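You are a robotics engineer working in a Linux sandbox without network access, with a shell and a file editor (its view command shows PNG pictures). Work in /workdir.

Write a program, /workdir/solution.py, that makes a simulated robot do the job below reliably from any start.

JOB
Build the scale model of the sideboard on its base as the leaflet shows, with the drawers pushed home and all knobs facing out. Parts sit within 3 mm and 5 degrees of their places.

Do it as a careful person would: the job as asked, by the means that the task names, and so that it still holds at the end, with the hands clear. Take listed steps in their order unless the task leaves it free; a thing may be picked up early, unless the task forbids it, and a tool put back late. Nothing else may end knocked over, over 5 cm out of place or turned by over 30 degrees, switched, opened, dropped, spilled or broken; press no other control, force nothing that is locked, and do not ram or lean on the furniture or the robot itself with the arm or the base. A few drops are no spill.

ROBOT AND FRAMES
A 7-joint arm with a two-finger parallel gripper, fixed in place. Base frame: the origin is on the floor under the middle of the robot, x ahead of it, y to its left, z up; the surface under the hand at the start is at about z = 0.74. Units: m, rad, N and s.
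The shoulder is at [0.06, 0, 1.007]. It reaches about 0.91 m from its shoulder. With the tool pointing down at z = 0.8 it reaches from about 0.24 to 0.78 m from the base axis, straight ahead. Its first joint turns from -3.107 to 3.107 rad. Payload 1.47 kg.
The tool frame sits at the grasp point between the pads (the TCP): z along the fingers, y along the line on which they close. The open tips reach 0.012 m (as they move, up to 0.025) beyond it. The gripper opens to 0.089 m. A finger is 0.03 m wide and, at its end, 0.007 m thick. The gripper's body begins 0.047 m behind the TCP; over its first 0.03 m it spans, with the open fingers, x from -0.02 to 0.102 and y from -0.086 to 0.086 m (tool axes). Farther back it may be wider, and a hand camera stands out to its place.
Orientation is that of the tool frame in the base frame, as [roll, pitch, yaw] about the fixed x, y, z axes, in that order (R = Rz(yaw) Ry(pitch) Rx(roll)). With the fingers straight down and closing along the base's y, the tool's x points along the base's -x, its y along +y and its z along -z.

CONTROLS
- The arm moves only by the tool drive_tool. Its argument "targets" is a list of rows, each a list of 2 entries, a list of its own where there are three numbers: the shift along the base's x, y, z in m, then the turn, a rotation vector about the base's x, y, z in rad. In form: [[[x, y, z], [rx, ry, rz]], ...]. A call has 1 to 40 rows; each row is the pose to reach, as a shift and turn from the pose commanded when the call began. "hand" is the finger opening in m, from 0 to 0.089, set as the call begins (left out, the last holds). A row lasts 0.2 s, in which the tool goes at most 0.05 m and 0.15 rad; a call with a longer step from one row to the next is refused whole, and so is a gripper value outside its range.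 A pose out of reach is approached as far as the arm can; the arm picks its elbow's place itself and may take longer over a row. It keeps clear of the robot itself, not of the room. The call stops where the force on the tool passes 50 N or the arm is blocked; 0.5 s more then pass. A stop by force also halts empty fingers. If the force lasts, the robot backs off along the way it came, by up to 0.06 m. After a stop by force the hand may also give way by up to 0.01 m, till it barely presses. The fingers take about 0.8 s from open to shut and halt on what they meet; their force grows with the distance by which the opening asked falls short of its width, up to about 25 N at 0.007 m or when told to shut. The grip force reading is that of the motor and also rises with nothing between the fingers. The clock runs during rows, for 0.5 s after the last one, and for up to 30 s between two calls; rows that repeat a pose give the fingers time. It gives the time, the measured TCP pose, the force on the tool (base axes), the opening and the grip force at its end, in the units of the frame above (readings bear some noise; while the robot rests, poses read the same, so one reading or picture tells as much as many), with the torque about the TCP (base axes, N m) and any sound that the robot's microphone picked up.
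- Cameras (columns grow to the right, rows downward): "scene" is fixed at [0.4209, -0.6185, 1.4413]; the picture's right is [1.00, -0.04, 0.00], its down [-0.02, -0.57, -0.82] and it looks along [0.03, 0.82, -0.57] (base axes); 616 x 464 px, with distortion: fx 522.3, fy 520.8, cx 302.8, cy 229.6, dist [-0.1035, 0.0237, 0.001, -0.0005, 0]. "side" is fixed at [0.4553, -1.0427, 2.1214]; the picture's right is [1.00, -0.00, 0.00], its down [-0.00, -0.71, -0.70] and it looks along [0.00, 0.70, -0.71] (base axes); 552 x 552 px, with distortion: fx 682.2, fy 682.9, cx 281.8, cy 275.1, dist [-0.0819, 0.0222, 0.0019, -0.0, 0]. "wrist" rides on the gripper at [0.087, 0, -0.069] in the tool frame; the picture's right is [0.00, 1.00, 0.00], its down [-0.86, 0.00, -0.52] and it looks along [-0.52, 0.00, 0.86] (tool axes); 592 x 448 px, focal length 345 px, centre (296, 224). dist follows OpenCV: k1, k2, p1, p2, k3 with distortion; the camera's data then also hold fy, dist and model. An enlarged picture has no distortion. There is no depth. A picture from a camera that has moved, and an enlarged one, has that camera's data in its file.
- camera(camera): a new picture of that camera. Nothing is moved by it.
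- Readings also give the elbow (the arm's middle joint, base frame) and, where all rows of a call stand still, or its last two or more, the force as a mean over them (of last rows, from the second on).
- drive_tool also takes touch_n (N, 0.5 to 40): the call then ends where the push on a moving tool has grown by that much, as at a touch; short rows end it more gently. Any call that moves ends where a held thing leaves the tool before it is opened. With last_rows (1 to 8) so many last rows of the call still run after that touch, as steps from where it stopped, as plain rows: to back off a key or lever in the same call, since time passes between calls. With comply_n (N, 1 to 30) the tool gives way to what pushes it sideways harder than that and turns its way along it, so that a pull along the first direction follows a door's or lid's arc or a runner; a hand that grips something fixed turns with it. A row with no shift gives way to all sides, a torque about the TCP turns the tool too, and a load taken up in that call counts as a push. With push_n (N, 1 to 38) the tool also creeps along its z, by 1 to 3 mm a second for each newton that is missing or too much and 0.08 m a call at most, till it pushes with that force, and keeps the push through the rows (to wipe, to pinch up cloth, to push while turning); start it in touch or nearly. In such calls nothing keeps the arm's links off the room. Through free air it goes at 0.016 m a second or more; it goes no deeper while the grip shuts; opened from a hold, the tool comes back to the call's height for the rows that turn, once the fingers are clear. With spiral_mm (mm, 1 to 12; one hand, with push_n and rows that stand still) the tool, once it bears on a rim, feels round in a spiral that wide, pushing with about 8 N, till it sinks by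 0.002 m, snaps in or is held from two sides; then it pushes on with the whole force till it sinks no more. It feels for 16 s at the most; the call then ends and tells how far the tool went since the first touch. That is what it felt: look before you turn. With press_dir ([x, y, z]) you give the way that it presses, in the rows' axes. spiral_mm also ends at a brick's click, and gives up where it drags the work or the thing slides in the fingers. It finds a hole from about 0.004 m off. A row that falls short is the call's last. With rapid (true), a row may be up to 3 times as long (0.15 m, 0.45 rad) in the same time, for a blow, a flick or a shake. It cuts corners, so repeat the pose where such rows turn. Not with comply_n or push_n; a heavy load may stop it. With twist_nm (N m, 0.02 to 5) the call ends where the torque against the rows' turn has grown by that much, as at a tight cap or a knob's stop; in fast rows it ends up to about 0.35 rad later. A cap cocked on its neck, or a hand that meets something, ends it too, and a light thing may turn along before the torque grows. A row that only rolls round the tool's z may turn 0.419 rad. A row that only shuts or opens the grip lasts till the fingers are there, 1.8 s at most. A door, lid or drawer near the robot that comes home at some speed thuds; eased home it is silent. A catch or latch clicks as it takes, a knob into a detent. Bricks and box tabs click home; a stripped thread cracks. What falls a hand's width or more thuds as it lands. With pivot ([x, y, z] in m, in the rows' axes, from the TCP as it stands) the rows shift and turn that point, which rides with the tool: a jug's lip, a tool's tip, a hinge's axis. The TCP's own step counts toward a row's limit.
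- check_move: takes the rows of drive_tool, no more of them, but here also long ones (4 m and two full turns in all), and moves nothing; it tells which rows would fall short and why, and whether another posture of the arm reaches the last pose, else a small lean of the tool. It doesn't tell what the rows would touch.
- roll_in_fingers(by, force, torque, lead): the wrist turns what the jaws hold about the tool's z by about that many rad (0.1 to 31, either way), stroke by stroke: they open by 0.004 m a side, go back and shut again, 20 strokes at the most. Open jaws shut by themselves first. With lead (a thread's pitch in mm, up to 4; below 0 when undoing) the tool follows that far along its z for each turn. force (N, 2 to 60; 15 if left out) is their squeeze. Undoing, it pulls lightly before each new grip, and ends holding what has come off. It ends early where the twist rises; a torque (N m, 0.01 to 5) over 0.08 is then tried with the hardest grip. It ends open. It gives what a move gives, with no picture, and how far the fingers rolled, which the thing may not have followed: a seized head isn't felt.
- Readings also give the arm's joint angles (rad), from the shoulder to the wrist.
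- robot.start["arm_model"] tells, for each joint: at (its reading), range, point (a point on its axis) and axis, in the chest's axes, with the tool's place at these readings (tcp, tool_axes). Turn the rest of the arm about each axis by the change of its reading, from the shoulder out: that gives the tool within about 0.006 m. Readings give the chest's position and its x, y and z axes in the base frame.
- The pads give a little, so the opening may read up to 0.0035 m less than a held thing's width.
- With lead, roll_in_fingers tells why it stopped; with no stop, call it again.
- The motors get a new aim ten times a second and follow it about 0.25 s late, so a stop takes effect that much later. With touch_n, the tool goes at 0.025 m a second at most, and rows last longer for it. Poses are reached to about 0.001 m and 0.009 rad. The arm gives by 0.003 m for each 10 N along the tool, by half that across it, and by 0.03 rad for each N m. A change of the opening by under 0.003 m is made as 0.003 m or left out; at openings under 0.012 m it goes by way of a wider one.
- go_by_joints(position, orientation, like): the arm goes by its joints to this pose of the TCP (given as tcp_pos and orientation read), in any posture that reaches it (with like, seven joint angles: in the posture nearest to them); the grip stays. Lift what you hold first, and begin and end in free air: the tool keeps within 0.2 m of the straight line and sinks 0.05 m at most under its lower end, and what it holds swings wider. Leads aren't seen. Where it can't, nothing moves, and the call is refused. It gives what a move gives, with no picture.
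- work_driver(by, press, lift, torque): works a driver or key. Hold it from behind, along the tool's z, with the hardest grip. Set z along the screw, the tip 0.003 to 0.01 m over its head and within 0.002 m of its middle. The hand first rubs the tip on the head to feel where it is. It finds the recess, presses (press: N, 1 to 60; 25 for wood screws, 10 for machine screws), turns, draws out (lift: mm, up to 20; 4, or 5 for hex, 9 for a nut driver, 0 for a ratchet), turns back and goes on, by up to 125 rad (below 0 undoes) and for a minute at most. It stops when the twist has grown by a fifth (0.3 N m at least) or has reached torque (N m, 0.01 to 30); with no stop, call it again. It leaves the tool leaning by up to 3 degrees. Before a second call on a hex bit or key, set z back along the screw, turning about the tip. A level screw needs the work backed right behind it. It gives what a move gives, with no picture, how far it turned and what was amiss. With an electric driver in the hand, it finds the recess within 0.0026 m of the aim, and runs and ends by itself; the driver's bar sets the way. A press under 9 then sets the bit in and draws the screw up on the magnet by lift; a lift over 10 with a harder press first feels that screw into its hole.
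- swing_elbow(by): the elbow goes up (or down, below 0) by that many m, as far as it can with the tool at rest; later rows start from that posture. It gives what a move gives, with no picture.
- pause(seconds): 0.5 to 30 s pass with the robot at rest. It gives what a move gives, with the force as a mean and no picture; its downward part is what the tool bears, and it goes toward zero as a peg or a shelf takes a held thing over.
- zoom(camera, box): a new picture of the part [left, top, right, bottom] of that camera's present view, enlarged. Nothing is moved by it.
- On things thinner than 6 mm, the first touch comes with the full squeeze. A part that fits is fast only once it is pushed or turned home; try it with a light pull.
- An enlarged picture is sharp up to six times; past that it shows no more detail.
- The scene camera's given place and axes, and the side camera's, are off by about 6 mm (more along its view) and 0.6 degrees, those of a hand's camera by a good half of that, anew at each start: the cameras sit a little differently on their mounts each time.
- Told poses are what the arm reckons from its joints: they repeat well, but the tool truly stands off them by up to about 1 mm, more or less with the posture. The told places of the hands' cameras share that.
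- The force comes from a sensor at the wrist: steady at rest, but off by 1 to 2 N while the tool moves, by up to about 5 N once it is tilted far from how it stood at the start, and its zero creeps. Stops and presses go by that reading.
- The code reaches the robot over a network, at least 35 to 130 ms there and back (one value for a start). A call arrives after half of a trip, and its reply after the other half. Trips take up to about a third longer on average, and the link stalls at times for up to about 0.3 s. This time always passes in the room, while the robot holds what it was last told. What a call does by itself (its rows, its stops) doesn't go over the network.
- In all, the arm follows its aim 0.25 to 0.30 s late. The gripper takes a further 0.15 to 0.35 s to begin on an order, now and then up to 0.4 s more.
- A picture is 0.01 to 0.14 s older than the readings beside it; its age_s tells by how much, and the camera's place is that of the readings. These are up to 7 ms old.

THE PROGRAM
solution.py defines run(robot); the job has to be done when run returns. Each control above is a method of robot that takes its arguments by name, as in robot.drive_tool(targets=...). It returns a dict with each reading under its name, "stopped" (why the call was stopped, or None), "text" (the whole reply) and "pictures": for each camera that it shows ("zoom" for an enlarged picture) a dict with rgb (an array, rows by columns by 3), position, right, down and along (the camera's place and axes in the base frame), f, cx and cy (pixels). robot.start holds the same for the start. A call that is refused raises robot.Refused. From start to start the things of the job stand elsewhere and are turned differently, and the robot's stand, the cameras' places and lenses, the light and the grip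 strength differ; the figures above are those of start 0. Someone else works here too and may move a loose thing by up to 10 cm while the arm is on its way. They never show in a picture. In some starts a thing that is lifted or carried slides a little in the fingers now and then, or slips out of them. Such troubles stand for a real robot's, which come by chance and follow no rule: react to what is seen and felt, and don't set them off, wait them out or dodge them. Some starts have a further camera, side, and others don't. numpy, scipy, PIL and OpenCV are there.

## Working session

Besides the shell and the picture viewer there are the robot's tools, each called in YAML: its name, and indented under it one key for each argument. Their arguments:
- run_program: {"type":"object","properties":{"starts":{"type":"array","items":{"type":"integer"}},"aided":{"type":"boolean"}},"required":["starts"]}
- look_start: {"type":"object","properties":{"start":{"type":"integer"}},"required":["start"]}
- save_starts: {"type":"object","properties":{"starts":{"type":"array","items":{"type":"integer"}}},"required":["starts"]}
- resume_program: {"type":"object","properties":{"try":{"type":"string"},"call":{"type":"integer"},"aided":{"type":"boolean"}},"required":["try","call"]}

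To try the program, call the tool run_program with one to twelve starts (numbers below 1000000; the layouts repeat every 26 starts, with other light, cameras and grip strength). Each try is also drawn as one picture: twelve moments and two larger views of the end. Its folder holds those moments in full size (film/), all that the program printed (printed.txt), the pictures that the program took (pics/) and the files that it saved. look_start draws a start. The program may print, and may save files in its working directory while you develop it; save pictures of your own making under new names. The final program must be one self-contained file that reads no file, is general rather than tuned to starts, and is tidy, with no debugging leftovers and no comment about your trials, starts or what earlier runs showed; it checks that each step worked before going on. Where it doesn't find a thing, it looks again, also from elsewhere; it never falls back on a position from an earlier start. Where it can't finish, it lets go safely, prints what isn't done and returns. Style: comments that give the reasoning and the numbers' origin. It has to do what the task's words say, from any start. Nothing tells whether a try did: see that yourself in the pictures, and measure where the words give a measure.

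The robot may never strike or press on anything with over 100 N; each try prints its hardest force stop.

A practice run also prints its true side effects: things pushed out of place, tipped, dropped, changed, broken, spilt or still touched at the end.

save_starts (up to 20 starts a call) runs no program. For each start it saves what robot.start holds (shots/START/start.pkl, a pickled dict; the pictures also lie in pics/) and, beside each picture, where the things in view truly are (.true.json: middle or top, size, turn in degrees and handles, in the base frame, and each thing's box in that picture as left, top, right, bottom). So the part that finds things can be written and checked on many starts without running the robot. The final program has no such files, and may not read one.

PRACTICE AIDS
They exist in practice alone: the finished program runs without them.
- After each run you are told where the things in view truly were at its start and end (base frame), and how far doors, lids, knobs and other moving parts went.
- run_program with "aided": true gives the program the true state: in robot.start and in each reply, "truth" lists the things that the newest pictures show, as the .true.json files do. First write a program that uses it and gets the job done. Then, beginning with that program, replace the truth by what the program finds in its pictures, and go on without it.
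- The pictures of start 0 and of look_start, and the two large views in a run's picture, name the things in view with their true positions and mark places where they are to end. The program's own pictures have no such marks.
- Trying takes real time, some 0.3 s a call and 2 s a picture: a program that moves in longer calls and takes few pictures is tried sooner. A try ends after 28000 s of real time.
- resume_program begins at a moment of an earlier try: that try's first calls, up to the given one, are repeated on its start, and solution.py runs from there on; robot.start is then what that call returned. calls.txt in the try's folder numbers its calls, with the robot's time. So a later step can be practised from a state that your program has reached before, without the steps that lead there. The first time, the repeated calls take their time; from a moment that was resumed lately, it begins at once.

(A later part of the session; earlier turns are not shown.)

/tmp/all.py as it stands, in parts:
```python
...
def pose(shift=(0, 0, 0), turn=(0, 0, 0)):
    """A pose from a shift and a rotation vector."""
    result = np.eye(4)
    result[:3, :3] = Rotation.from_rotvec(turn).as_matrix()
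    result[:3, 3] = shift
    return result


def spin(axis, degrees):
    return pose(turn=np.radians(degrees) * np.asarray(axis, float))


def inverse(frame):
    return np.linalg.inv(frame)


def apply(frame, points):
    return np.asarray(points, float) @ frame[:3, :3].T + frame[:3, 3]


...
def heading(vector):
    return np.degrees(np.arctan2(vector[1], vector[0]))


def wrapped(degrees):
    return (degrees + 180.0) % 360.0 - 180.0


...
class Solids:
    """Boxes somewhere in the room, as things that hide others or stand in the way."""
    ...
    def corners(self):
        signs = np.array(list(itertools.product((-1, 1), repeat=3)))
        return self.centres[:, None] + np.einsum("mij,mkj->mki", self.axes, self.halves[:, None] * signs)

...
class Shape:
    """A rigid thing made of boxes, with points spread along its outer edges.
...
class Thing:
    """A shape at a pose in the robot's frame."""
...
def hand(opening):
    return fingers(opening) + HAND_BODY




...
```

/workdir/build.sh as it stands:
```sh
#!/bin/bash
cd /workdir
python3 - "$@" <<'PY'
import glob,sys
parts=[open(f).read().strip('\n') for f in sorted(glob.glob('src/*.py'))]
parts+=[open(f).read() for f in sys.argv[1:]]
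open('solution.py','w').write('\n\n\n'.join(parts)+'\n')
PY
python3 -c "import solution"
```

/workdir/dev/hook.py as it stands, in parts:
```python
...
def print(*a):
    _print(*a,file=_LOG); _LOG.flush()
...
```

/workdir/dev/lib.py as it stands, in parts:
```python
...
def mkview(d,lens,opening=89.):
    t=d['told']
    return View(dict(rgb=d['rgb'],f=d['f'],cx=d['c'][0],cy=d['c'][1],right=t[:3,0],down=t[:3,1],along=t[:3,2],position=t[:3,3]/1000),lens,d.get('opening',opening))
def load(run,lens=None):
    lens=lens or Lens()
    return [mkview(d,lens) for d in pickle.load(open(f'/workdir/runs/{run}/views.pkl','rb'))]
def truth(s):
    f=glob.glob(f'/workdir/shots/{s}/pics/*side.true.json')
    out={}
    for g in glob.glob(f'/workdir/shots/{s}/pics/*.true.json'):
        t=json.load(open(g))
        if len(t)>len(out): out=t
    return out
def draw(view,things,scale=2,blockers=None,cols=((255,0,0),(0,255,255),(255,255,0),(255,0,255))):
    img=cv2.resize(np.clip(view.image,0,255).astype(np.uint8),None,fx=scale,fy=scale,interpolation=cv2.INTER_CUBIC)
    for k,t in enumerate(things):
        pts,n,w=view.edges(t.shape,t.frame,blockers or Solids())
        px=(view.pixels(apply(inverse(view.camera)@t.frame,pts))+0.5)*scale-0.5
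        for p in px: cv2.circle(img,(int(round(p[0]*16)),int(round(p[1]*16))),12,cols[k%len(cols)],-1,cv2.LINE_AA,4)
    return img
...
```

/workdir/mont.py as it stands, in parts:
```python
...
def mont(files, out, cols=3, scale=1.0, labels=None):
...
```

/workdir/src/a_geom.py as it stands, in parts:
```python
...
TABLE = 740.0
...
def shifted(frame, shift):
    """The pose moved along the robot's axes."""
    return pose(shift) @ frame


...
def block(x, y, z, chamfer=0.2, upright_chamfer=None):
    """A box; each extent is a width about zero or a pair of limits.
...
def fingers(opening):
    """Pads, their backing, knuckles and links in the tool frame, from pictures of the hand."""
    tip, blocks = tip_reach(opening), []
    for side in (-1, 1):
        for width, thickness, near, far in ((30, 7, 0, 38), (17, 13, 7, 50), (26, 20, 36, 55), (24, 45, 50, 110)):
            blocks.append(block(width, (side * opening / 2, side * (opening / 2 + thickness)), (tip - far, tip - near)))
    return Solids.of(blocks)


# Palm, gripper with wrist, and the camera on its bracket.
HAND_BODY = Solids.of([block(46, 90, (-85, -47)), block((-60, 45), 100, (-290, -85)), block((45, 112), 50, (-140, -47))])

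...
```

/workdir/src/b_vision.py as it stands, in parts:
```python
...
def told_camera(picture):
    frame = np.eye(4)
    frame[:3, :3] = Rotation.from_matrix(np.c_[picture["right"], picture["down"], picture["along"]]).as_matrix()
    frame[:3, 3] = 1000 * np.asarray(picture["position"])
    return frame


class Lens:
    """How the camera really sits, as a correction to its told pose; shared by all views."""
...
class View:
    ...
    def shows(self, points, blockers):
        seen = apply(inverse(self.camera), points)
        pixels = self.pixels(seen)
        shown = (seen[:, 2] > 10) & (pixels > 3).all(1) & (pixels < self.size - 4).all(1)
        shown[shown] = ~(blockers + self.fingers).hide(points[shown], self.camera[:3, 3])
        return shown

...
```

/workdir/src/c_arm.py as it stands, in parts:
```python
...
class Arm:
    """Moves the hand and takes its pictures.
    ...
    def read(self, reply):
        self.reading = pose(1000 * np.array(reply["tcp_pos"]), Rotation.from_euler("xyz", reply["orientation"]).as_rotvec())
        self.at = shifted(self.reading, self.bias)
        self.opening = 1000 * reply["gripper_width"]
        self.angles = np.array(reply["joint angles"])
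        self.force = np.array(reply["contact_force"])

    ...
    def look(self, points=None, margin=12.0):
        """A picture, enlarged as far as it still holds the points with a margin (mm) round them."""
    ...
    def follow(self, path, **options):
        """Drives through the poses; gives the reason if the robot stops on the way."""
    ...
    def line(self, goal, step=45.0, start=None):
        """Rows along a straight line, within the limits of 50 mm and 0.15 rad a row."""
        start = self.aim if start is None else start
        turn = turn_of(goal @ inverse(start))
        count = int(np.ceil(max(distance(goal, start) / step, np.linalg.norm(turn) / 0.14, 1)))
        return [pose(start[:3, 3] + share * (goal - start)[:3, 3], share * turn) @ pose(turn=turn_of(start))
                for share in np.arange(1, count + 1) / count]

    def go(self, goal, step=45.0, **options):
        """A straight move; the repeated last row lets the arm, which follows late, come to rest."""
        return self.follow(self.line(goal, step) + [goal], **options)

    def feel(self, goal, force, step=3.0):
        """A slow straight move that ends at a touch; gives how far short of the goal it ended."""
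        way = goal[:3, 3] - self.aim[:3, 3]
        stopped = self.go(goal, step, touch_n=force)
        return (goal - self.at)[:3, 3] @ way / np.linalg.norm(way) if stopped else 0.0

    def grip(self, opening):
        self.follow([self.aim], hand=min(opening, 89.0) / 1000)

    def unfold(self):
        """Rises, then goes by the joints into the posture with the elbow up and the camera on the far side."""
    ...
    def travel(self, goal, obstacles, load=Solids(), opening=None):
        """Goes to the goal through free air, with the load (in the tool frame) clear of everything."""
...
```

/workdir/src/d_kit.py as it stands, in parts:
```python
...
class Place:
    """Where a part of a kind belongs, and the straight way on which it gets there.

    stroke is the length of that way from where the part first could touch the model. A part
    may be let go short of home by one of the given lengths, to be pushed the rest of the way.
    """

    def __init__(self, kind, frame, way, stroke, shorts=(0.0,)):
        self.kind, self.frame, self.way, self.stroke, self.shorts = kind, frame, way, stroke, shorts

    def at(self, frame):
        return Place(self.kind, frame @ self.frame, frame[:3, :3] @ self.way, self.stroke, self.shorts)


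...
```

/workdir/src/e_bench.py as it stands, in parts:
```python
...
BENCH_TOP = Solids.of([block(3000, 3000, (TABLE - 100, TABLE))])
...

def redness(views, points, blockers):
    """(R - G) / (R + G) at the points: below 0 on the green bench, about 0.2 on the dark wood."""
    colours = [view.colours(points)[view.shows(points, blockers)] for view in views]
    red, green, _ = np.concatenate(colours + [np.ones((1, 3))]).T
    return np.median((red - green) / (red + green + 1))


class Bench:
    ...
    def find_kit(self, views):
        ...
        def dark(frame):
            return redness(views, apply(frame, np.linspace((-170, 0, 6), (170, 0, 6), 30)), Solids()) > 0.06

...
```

```bash
cd /workdir && cat > dev/rec.py <<'EOF'
from dev.lib import *
def loadrec(run):
    R=pickle.load(open(f'/workdir/runs/{run}/rec.pkl','rb'))
    lens=Lens()
    if R['rec']: lens.offset=R['rec'][-1]['lens']
    class L:
        def __getitem__(s,i):
            d=dict(R['views'][i]); d['rgb']=cv2.imdecode(d['png'],1)
            v=mkview(d,lens); v.number=i
            return v
        def __len__(s): return len(R['views'])
    return L(),R['rec'],lens
def unplain(x):
    if isinstance(x,tuple) and x and isinstance(x[0],str):
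        if x[0]=='Solids': return Solids(*x[1:])
        s=Shape.__new__(Shape); s.solids=unplain(x[1]); s.points,s.tangents,s.normals,s.chamfers,s.weights=[a.astype(float) for a in x[2:]]
        return s
    return x
def shape_of(r):
    if r['shape']=='guide': return unplain(r['guide'])
    g=globals()[r['shape']]
    return g if isinstance(g,Shape) else g.shape
if __name__=='__main__':
    run=sys.argv[1]; V,rec,lens=loadrec(run)
    ims=[]
    for a in sys.argv[2:]:
        if a[0]=='#':
            r=rec[int(a[1:])]
            ims.append(draw(V[r['views'][-1]],[Thing(shape_of(r),r['frame'])],1,[unplain(x) for x in r['args'] if isinstance(x,tuple) and isinstance(x[0],str)][0]))
        else: ims.append(V[int(a)].image.astype(np.uint8))
    ims=[cv2.resize(i,(592,448)) for i in ims]
    mont(ims,'v/a.png',min(3,len(ims)) if len(ims)!=4 else 2,1.0 if len(ims)<=6 else 0.8)
EOF
cat mont.py; python3 -m dev.rec 009_start0 78 79 82 83 86 87; sed -n 286,291p runs/009_start0/calls.txt | cut -c1-400
```

```text
import sys, cv2, numpy as np
def mont(files, out, cols=3, scale=1.0, labels=None):
    ims=[cv2.imread(f) if isinstance(f,str) else np.ascontiguousarray(f[...,::-1]) for f in files]
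    ims=[cv2.resize(i,None,fx=scale,fy=scale,interpolation=cv2.INTER_AREA if scale<1 else cv2.INTER_CUBIC) for i in ims]
    h=max(i.shape[0] for i in ims); w=max(i.shape[1] for i in ims)
    rows=(len(ims)+cols-1)//cols
    M=np.zeros((rows*h,cols*w,3),np.uint8)
    for k,i in enumerate(ims):
        if labels: cv2.putText(i,str(labels[k]),(5,18),0,0.6,(0,255,255),2)
        M[(k//cols)*h:(k//cols)*h+i.shape[0],(k%cols)*w:(k%cols)*w+i.shape[1]]=i
    cv2.imwrite(out,M)
if __name__=='__main__':
    out=sys.argv[1]; cols=int(sys.argv[2]); sc=float(sys.argv[3]); fs=sys.argv[4:]
    mont(fs,out,cols,sc,[f.replace('runs/','').replace('pics/','').replace('.png','') for f in fs])
286 496.9 s drive_tool
287 498.1 s drive_tool
288 499.7 s drive_tool
289 500.7 s drive_tool
290 502.2 s drive_tool
291 502.3 s zoom
```

View /workdir/v/a.png

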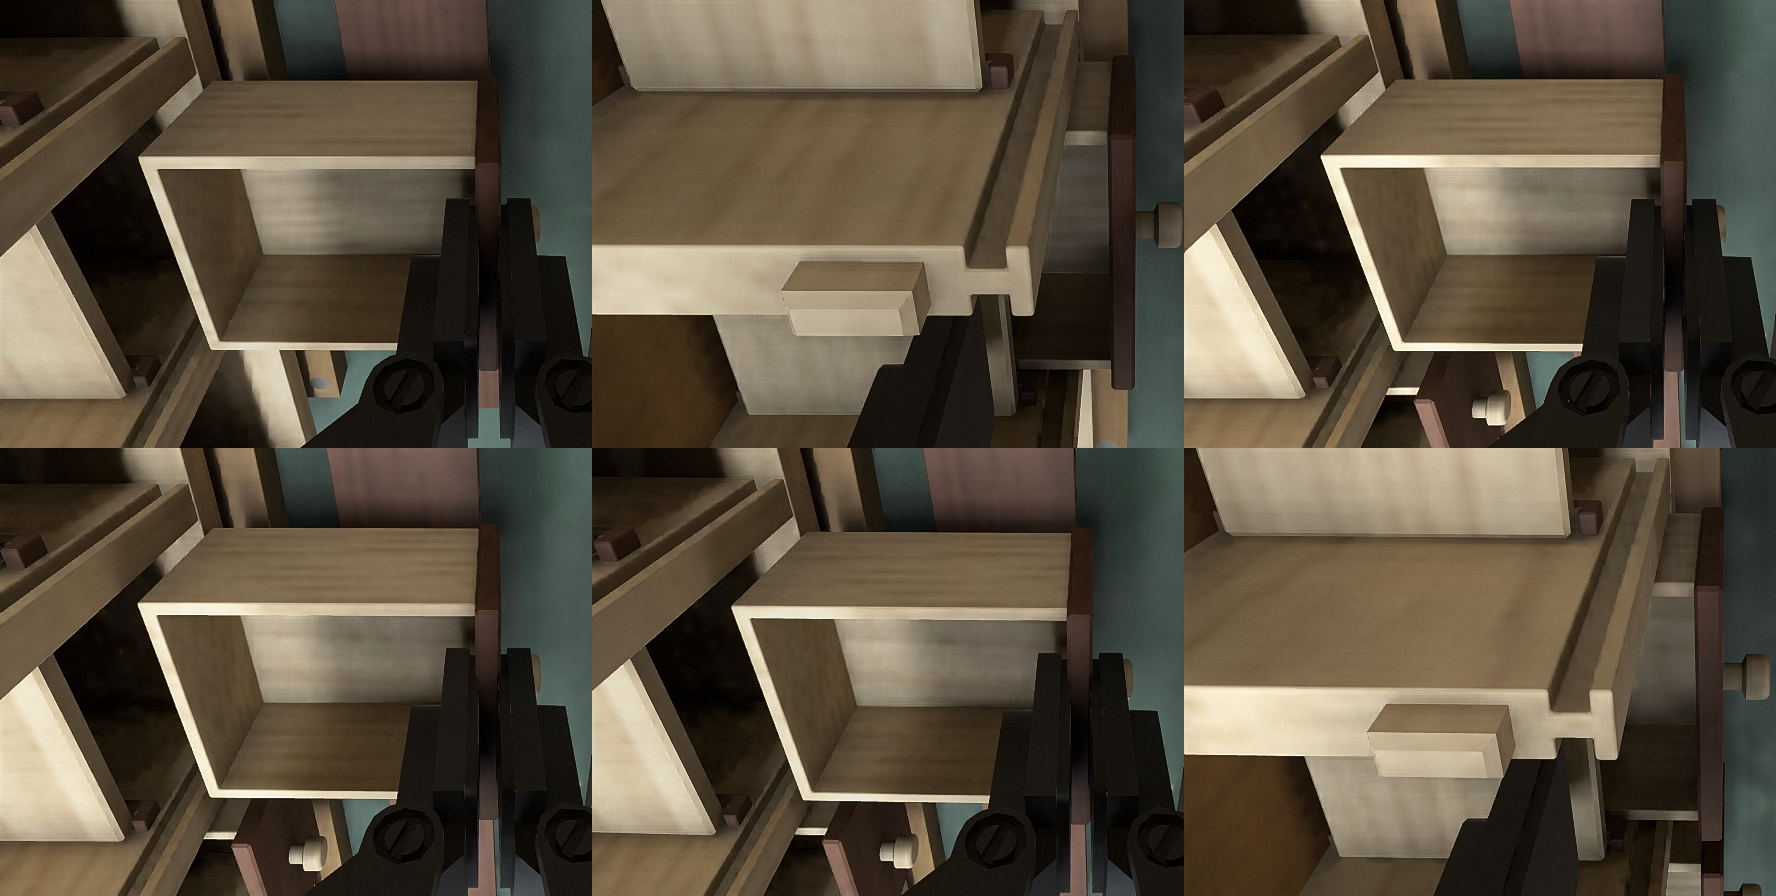

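```bash
cd /workdir && ls runs/009_start0/film; cat > dev/t9.py <<'EOF'
from dev.lib import *
t=truth(0)
print(type(t)); print(str(t[0] if isinstance(t,list) else list(t.items())[0])[:400])
EOF
python3 -m dev.t9; ls runs; ls shots/0/pics
```

```text
00_0s.png
01_25s.png
02_91s.png
03_125s.png
04_161s.png
05_202s.png
06_255s.png
07_319s.png
08_397s.png
09_466s.png
10_577s.png
11_678s.png
<class 'dict'>
('time_s', 0.0)
002_start0
003_start0
004_start0
005_start0
006_start0
007_start0
007_start1
007_start10
007_start11
007_start2
007_start3
007_start4
007_start5
007_start6
007_start7
007_start8
007_start9
008_start0
009_start0
000_scene.json
000_scene.png
000_scene.true.json
000_side.json
000_side.png
000_side.true.json
000_wrist.json
000_wrist.png
000_wrist.true.json
```

```bash
cd /workdir && head -c 900 shots/0/pics/000_side.true.json; echo; cat dev/t7.py | head -40; python3 - <<'EOF'
import cv2
im=cv2.imread('runs/009_start0/film/11_678s.png'); print(im.shape)
EOF
```

```text
{"time_s": 0.0, "things": [{"name": "model end", "centre": [-0.001, 0.512, 0.8], "size": [0.014, 0.08, 0.104], "yaw": -50.0, "tilt": 3, "foot_top_z": [0.748, 0.852], "box": [115, 200, 141, 234]}, {"name": "model divider", "centre": [-0.03, 0.547, 0.8], "size": [0.018, 0.08, 0.104], "yaw": -50.0, "tilt": 0, "foot_top_z": [0.748, 0.852], "box": [108, 194, 134, 226]}, {"name": "model divider", "centre": [0.029, 0.476, 0.8], "size": [0.018, 0.08, 0.104], "yaw": -50.0, "tilt": 0, "foot_top_z": [0.748, 0.852], "box": [124, 209, 151, 242]}, {"name": "model divider", "centre": [0.089, 0.406, 0.8], "size": [0.018, 0.08, 0.104], "yaw": -50.0, "tilt": 0, "foot_top_z": [0.748, 0.852], "box": [140, 225, 169, 258]}, {"name": "model end", "centre": [0.059, 0.441, 0.8], "size": [0.014, 0.08, 0.104], "yaw": 130.0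, "tilt": 3, "foot_top_z": [0.748, 0.852], "box": [133, 217, 159, 250]}, {"name": "wide model
from dev.lib import *
for s in [int(a) for a in sys.argv[1:]]:
    V=load(f'007_start{s}')
    plan=Plan(V,np.eye(4),(200,700),(-300,600))
    c=plan.candidates(BASE,pose((0,0,BASE_TOP)),3,180)
    fit=max([refine(V,BASE,f,leeway(8,8,3,0.3,0.3,2),Solids(),reaches=(6,3,2)) for f in c],key=lambda f:f.score)
    B=pose((*fit.frame[:2,3],BASE_TOP))@spin(Z,heading(fit.frame[:3,0]))
    if B[:2,1]@B[:2,3]<0: B=B@spin(Z,180)
    fit=refine(V,BASE,B,leeway(8,8,0.3,0.05,0.05,2),Solids(),reaches=(6,4,3,2,1.5),calibrate=True); B=fit.frame
    t=time.time()
    fits=[locate(V,LEAFLET,B@pose((x,y,-32)),leeway(80,80,0,0,0,20),leeway(8,8,1,.5,.5,3),Solids(),step=5.0) for x in (-160,0,160) for y in (200,350)]
    fits.sort(key=lambda f:-f.shown*(f.score-.3))
    print(s,round(time.time()-t,1),' '.join('%s %.2f %d;'%(np.r_[(inverse(B)@f.frame)[:2,3],heading((inverse(B)@f.frame)[:3,0])].round().astype(int),f.score,f.shown) for f in fits[:4]))
(400, 640, 3)
```

```bash
cd /workdir && cat > dev/t9.py <<'EOF'
from dev.lib import *
for s in range(13):
    T={}
    for g in glob.glob(f'/workdir/shots/{s}/pics/*.true.json'):
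        for t in json.load(open(g))['things']: T[t['name'],tuple(t['centre'])]=t
    T=list(T.values())
    b=[t for t in T if 'base' in t['name']]
    if s==0: print(sorted(set(t['name'] for t in T)))
    if not b: print(s,'no base'); continue
    b=b[0]; B=pose(1000*np.array(b['centre']))@spin(Z,b['yaw'])
    if B[:2,1]@B[:2,3]<0: B=B@spin(Z,180)
    out=[]
    for t in T:
        if 'plank' in t['name'] or 'drawer' in t['name']:
            p=apply(inverse(B),1000*np.array(t['centre'])); out.append('%s(%d,%d,%d)'%(t['name'].split()[-1][0],p[0],p[1],wrapped(t['yaw']-heading(B[:3,0]))))
    print(s,B[:2,3].round(),round(heading(B[:3,0])),' '.join(sorted(out)))
EOF
python3 -m dev.t9; python3 - <<'EOF'
import cv2,sys
sys.path.insert(0,'/workdir')
from mont import mont
ims=[cv2.imread(f'/workdir/runs/009_start0/film/{n}.png')[40:260,200:460,::-1] for n in ('05_202s','08_397s','09_466s','11_678s')]
mont(ims,'/workdir/v/a.png',2,2.5)
EOF
```

```text
['model divider', 'model drawer', 'model end', 'narrow model backboard', 'narrow model shelf', 'wide model backboard', 'wide model shelf']
0 no base
1 no base
2 no base
3 no base
4 no base
5 no base
6 no base
7 no base
8 no base
9 no base
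10 no base
11 no base
12 no base
```

```bash
cd /workdir && cat > dev/x_hand.py <<'EOF'
import pickle
def run(robot):
    arm=Arm(robot); arm.unfold()
    pic=robot.start['pictures']['scene']
    cam=told_camera(pic)
    out=[]
    goal=pose((420,-150,1250))@spin(Z,90)@spin(X,180)
    for goal in (pose((420,-100,1100))@spin(Z,90)@spin(X,180)@spin(Y,-30), pose((420,-100,1100))@spin(Z,0)@spin(X,180)@spin(X,-30)):
      arm.travel(goal,BENCH_TOP)
      for w in (0,20,48,89):
        arm.grip(w)
        v=arm.look()
        p=apply(inverse(cam),apply(arm.at,(0,0,-90))); u=p[:2]/p[2]*pic['f']+(pic['cx'],pic['cy'])
        z=robot.zoom(camera='scene',box=[int(u[0]-160),int(u[1]-120),int(u[0]+160),int(u[1]+120)])['pictures']['zoom']
        out.append((dict(z),arm.at,arm.opening))
    pickle.dump(out,open('hand.pkl','wb'))
EOF
./build.sh dev/x_hand.py
```

```text
(no output)
```

run_program:
  starts: [0]

```text
start 0: the program ran to its end; ended at 27 s after 28 calls; force stops 0; side effects: none; picture: runs/010_start0/film.png
truly, at the start (base frame, m): model end middle [-0.001, 0.512, 0.8], turned -50.0 degrees; model divider middle [-0.03, 0.547, 0.8], turned -50.0 degrees; model divider middle [0.029, 0.476, 0.8], turned -50.0 degrees; model divider middle [0.089, 0.406, 0.8], turned -50.0 degrees; model end middle [0.059, 0.441, 0.8], turned 130.0 degrees; wide model shelf middle [0.105, 0.662, 0.761], turned -65.0 degrees; wide model backboard middle [0.622, 0.127, 0.793], turned -47.0 degrees; narrow model shelf middle [0.151, 0.563, 0.761], turned -65.0 degrees; narrow model backboard middle [0.566, 0.076, 0.793], turned -47.0 degrees; narrow model shelf middle [0.238, 0.603, 0.761], turned -65.0 degrees; narrow model backboard middle [0.594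, 0.101, 0.793], turned -47.0 degrees; wide model shelf middle [0.192, 0.702, 0.761], turned -65.0 degrees; wide model backboard middle [0.65, 0.153, 0.793], turned -47.0 degrees; model drawer middle [0.705, -0.038, 0.76], turned -101.0 degrees; model drawer middle [0.824, 0.173, 0.76], turned 14.0 degrees; model drawer middle [0.609, 0.307, 0.76], turned 51.0 degrees
truly, at the end (base frame, m): model end middle [-0.001, 0.512, 0.8], turned -50.0 degrees; model divider middle [-0.03, 0.547, 0.8], turned -50.0 degrees; model divider middle [0.029, 0.476, 0.8], turned -50.0 degrees; model divider middle [0.089, 0.406, 0.8], turned -50.0 degrees; model end middle [0.059, 0.441, 0.8], turned 130.0 degrees; wide model shelf middle [0.105, 0.662, 0.761], turned -65.0 degrees; wide model backboard middle [0.622, 0.127, 0.793], turned -47.0 degrees; narrow model shelf middle [0.151, 0.563, 0.761], turned -65.0 degrees; narrow model backboard middle [0.566, 0.076, 0.793], turned -47.0 degrees; narrow model shelf middle [0.238, 0.603, 0.761], turned -65.0 degrees; narrow model backboard middle [0.594, 0.101, 0.793], turned -47.0 degrees; wide model shelf middle [0.192, 0.702, 0.761], turned -65.0 degrees; wide model backboard middle [0.65, 0.153, 0.793], turned -47.0 degrees; model drawer middle [0.705, -0.038, 0.76], turned -101.0 degrees; model drawer middle [0.824, 0.173, 0.76], turned 14.0 degrees; model drawer middle [0.609, 0.307, 0.76], turned 51.0 degrees
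```

```bash
cd /workdir && cat > dev/t10.py <<'EOF'
from dev.lib import *
D=pickle.load(open('runs/010_start0/hand.pkl','rb'))
ims=[]
for z,at,w in [D[k] for k in (0,2,3,6)]:
    cam=told_camera(z); img=cv2.resize(z['rgb'],None,fx=1.3,fy=1.3,interpolation=cv2.INTER_CUBIC)
    for c in hand(w).at(at).corners():
        p=apply(inverse(cam),c); u=(p[:,:2]/p[:,2:]*z['f']+(z['cx'],z['cy']))*1.3
        cv2.polylines(img,[cv2.convexHull(u.astype(np.int32))],True,(255,255,0),1)
    ims.append(img)
mont(ims,'v/a.png',2,1)
EOF
python3 -m dev.t10
```

```text
(no output)
```

View /workdir/v/a.png

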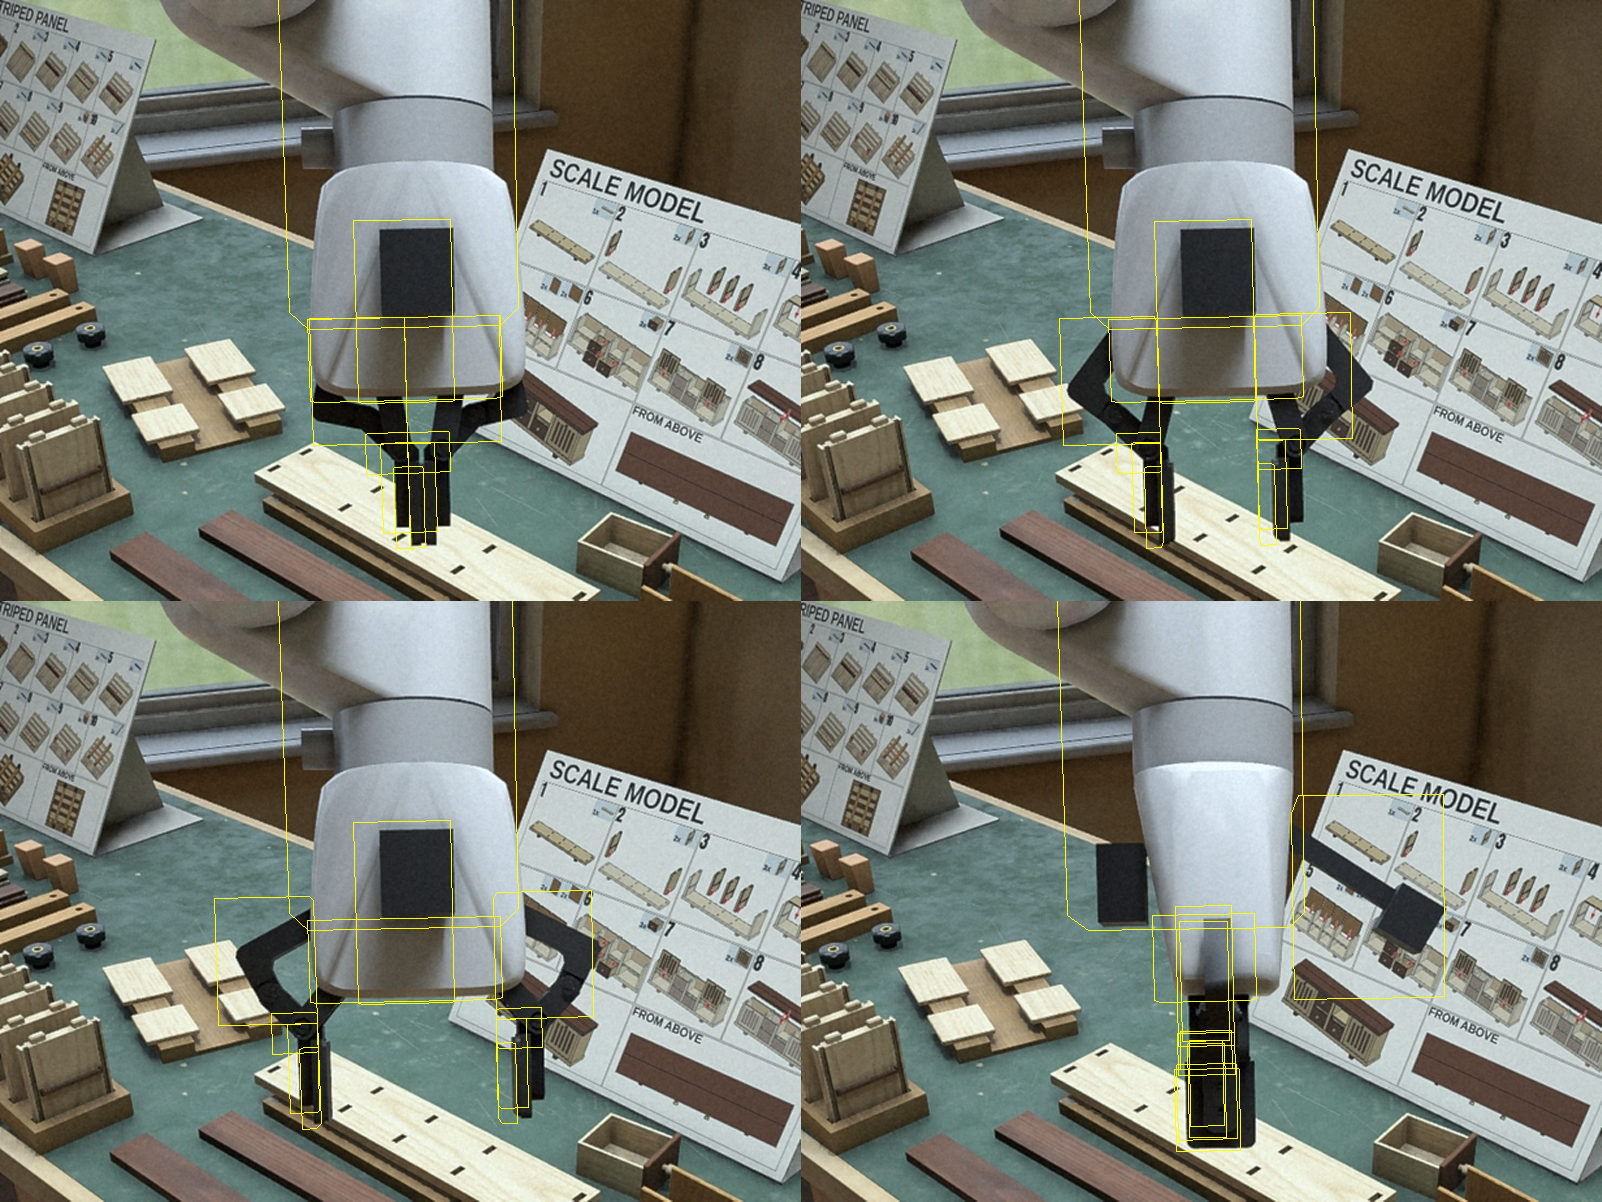

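```bash
cd /workdir && python3 - <<'EOF'
import re
def sub(f,a,b):
    s=open(f).read(); assert s.count(a)==1,(f,a,s.count(a)); open(f,'w').write(s.replace(a,b))
sub('src/a_geom.py','''        for width, thickness, near, far in ((30, 7, 0, 38), (17, 13, 7, 50), (26, 20, 36, 55), (24, 45, 50, 110)):''',
'''        for width, thickness, near, far in ((30, 7, 0, 38), (17, 13, 7, 50), (26, 20, 36, 55), (24, 36, 46, 60),
                                            (24, min(50, 86.5 - opening / 2), 58, 110)):''')
sub('src/a_geom.py','block(46, 90, (-85, -47))','block(46, 100, (-85, -47))')
sub('src/c_arm.py','''    def feel(self, goal, force, step=3.0):
        """A slow straight move that ends at a touch; gives how far short of the goal it ended."""
        way = goal[:3, 3] - self.aim[:3, 3]
        stopped = self.go(goal, step, touch_n=force)
        return (goal - self.at)[:3, 3] @ way / np.linalg.norm(way) if stopped else 0.0
''','''    def feel(self, goal, force=5.0):
        """A straight move that ends at a touch; gives how far short of the goal it ended.

        A stop takes effect 0.25 s late, so the first and last 9 mm, where touches are due, go at
        7.5 mm/s. 5 N is well above the sensor's error of 2 N and too little to shift a held part.
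        """
        way = goal[:3, 3] - self.aim[:3, 3]
        way /= np.linalg.norm(way)
        rows = self.line(goal, 1.5)
        rows = rows[:6] + rows[6:-6][2::3] + rows[6:][-6:]
        if not self.follow(rows + [goal], touch_n=force):
            return 0.0
        left = max(0.0, (goal - self.at)[:3, 3] @ way)
        self.aim = shifted(goal, -left * way)
        return left
''')
sub('src/d_kit.py','''    may be let go short of home by one of the given lengths, to be pushed the rest of the way.
    """

    def __init__(self, kind, frame, way, stroke, shorts=(0.0,)):
        self.kind, self.frame, self.way, self.stroke, self.shorts = kind, frame, way, stroke, shorts
''','''    may be let go short of home by one of the given lengths, to be pushed the rest of the way.
    """

    def __init__(self, kind, frame, way, stroke, shorts=(0.0,)):
        self.kind, self.frame, self.way, self.stroke, self.shorts = kind, frame, way, stroke, shorts
        # A drawer is carried 1 mm above its floor, half of its room under the ledges.
        self.lift = Z * (way @ Z == 0)
''')
sub('src/e_bench.py','''def redness(views, points, blockers):
    """(R - G) / (R + G) at the points: below 0 on the green bench, about 0.2 on the dark wood."""
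    colours = [view.colours(points)[view.shows(points, blockers)] for view in views]
    red, green, _ = np.concatenate(colours + [np.ones((1, 3))]).T
    return np.median((red - green) / (red + green + 1))
''','''def redness(views, points, blockers):
    """(R - G) / (R + G) at each point: below 0 on the green bench, about 0.2 on the dark wood."""
    total = sum(view.colours(points) * view.shows(points, blockers)[:, None] for view in views)
    return (total[:, 0] - total[:, 1]) / (total[:, 0] + total[:, 1] + 1)
''')
sub('src/e_bench.py','''return redness(views, apply(frame, np.linspace((-170, 0, 6), (170, 0, 6), 30)), Solids()) > 0.06''',
'''return np.median(redness(views, apply(frame, np.linspace((-170, 0, 6), (170, 0, 6), 30)), Solids())) > 0.06''')
EOF
python3 - <<'EOF'
import sys; sys.path.insert(0,'/workdir')
from dev.lib import *
ims=[]
for s in (0,1,3,6):
    V=load(f'007_start{s}')
    xs,ys=np.meshgrid(np.arange(-300,1100,4.),np.arange(-700,1100,4.))
    P=np.c_[xs.ravel(),ys.ravel(),np.full(xs.size,TABLE)]
    r=np.concatenate([redness(V,P[i:i+30000],Solids()) for i in range(0,len(P),30000)]).reshape(xs.shape)
    g=r[r<-0.03]; print(s,np.percentile(g,[5,50,95]))
    ims.append(cv2.applyColorMap(np.clip(128+r*500,0,255).astype(np.uint8),cv2.COLORMAP_JET)[::-1,:,::-1])
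mont(ims,'v/a.png',4,1.0)
EOF
```

```text
0 [-0.11692261 -0.10488287 -0.04571023]
1 [-0.12156864 -0.10711404 -0.04494038]
3 [-0.10393273 -0.09037456 -0.05175033]
6 [-0.09156576 -0.07919905 -0.05793722]
```

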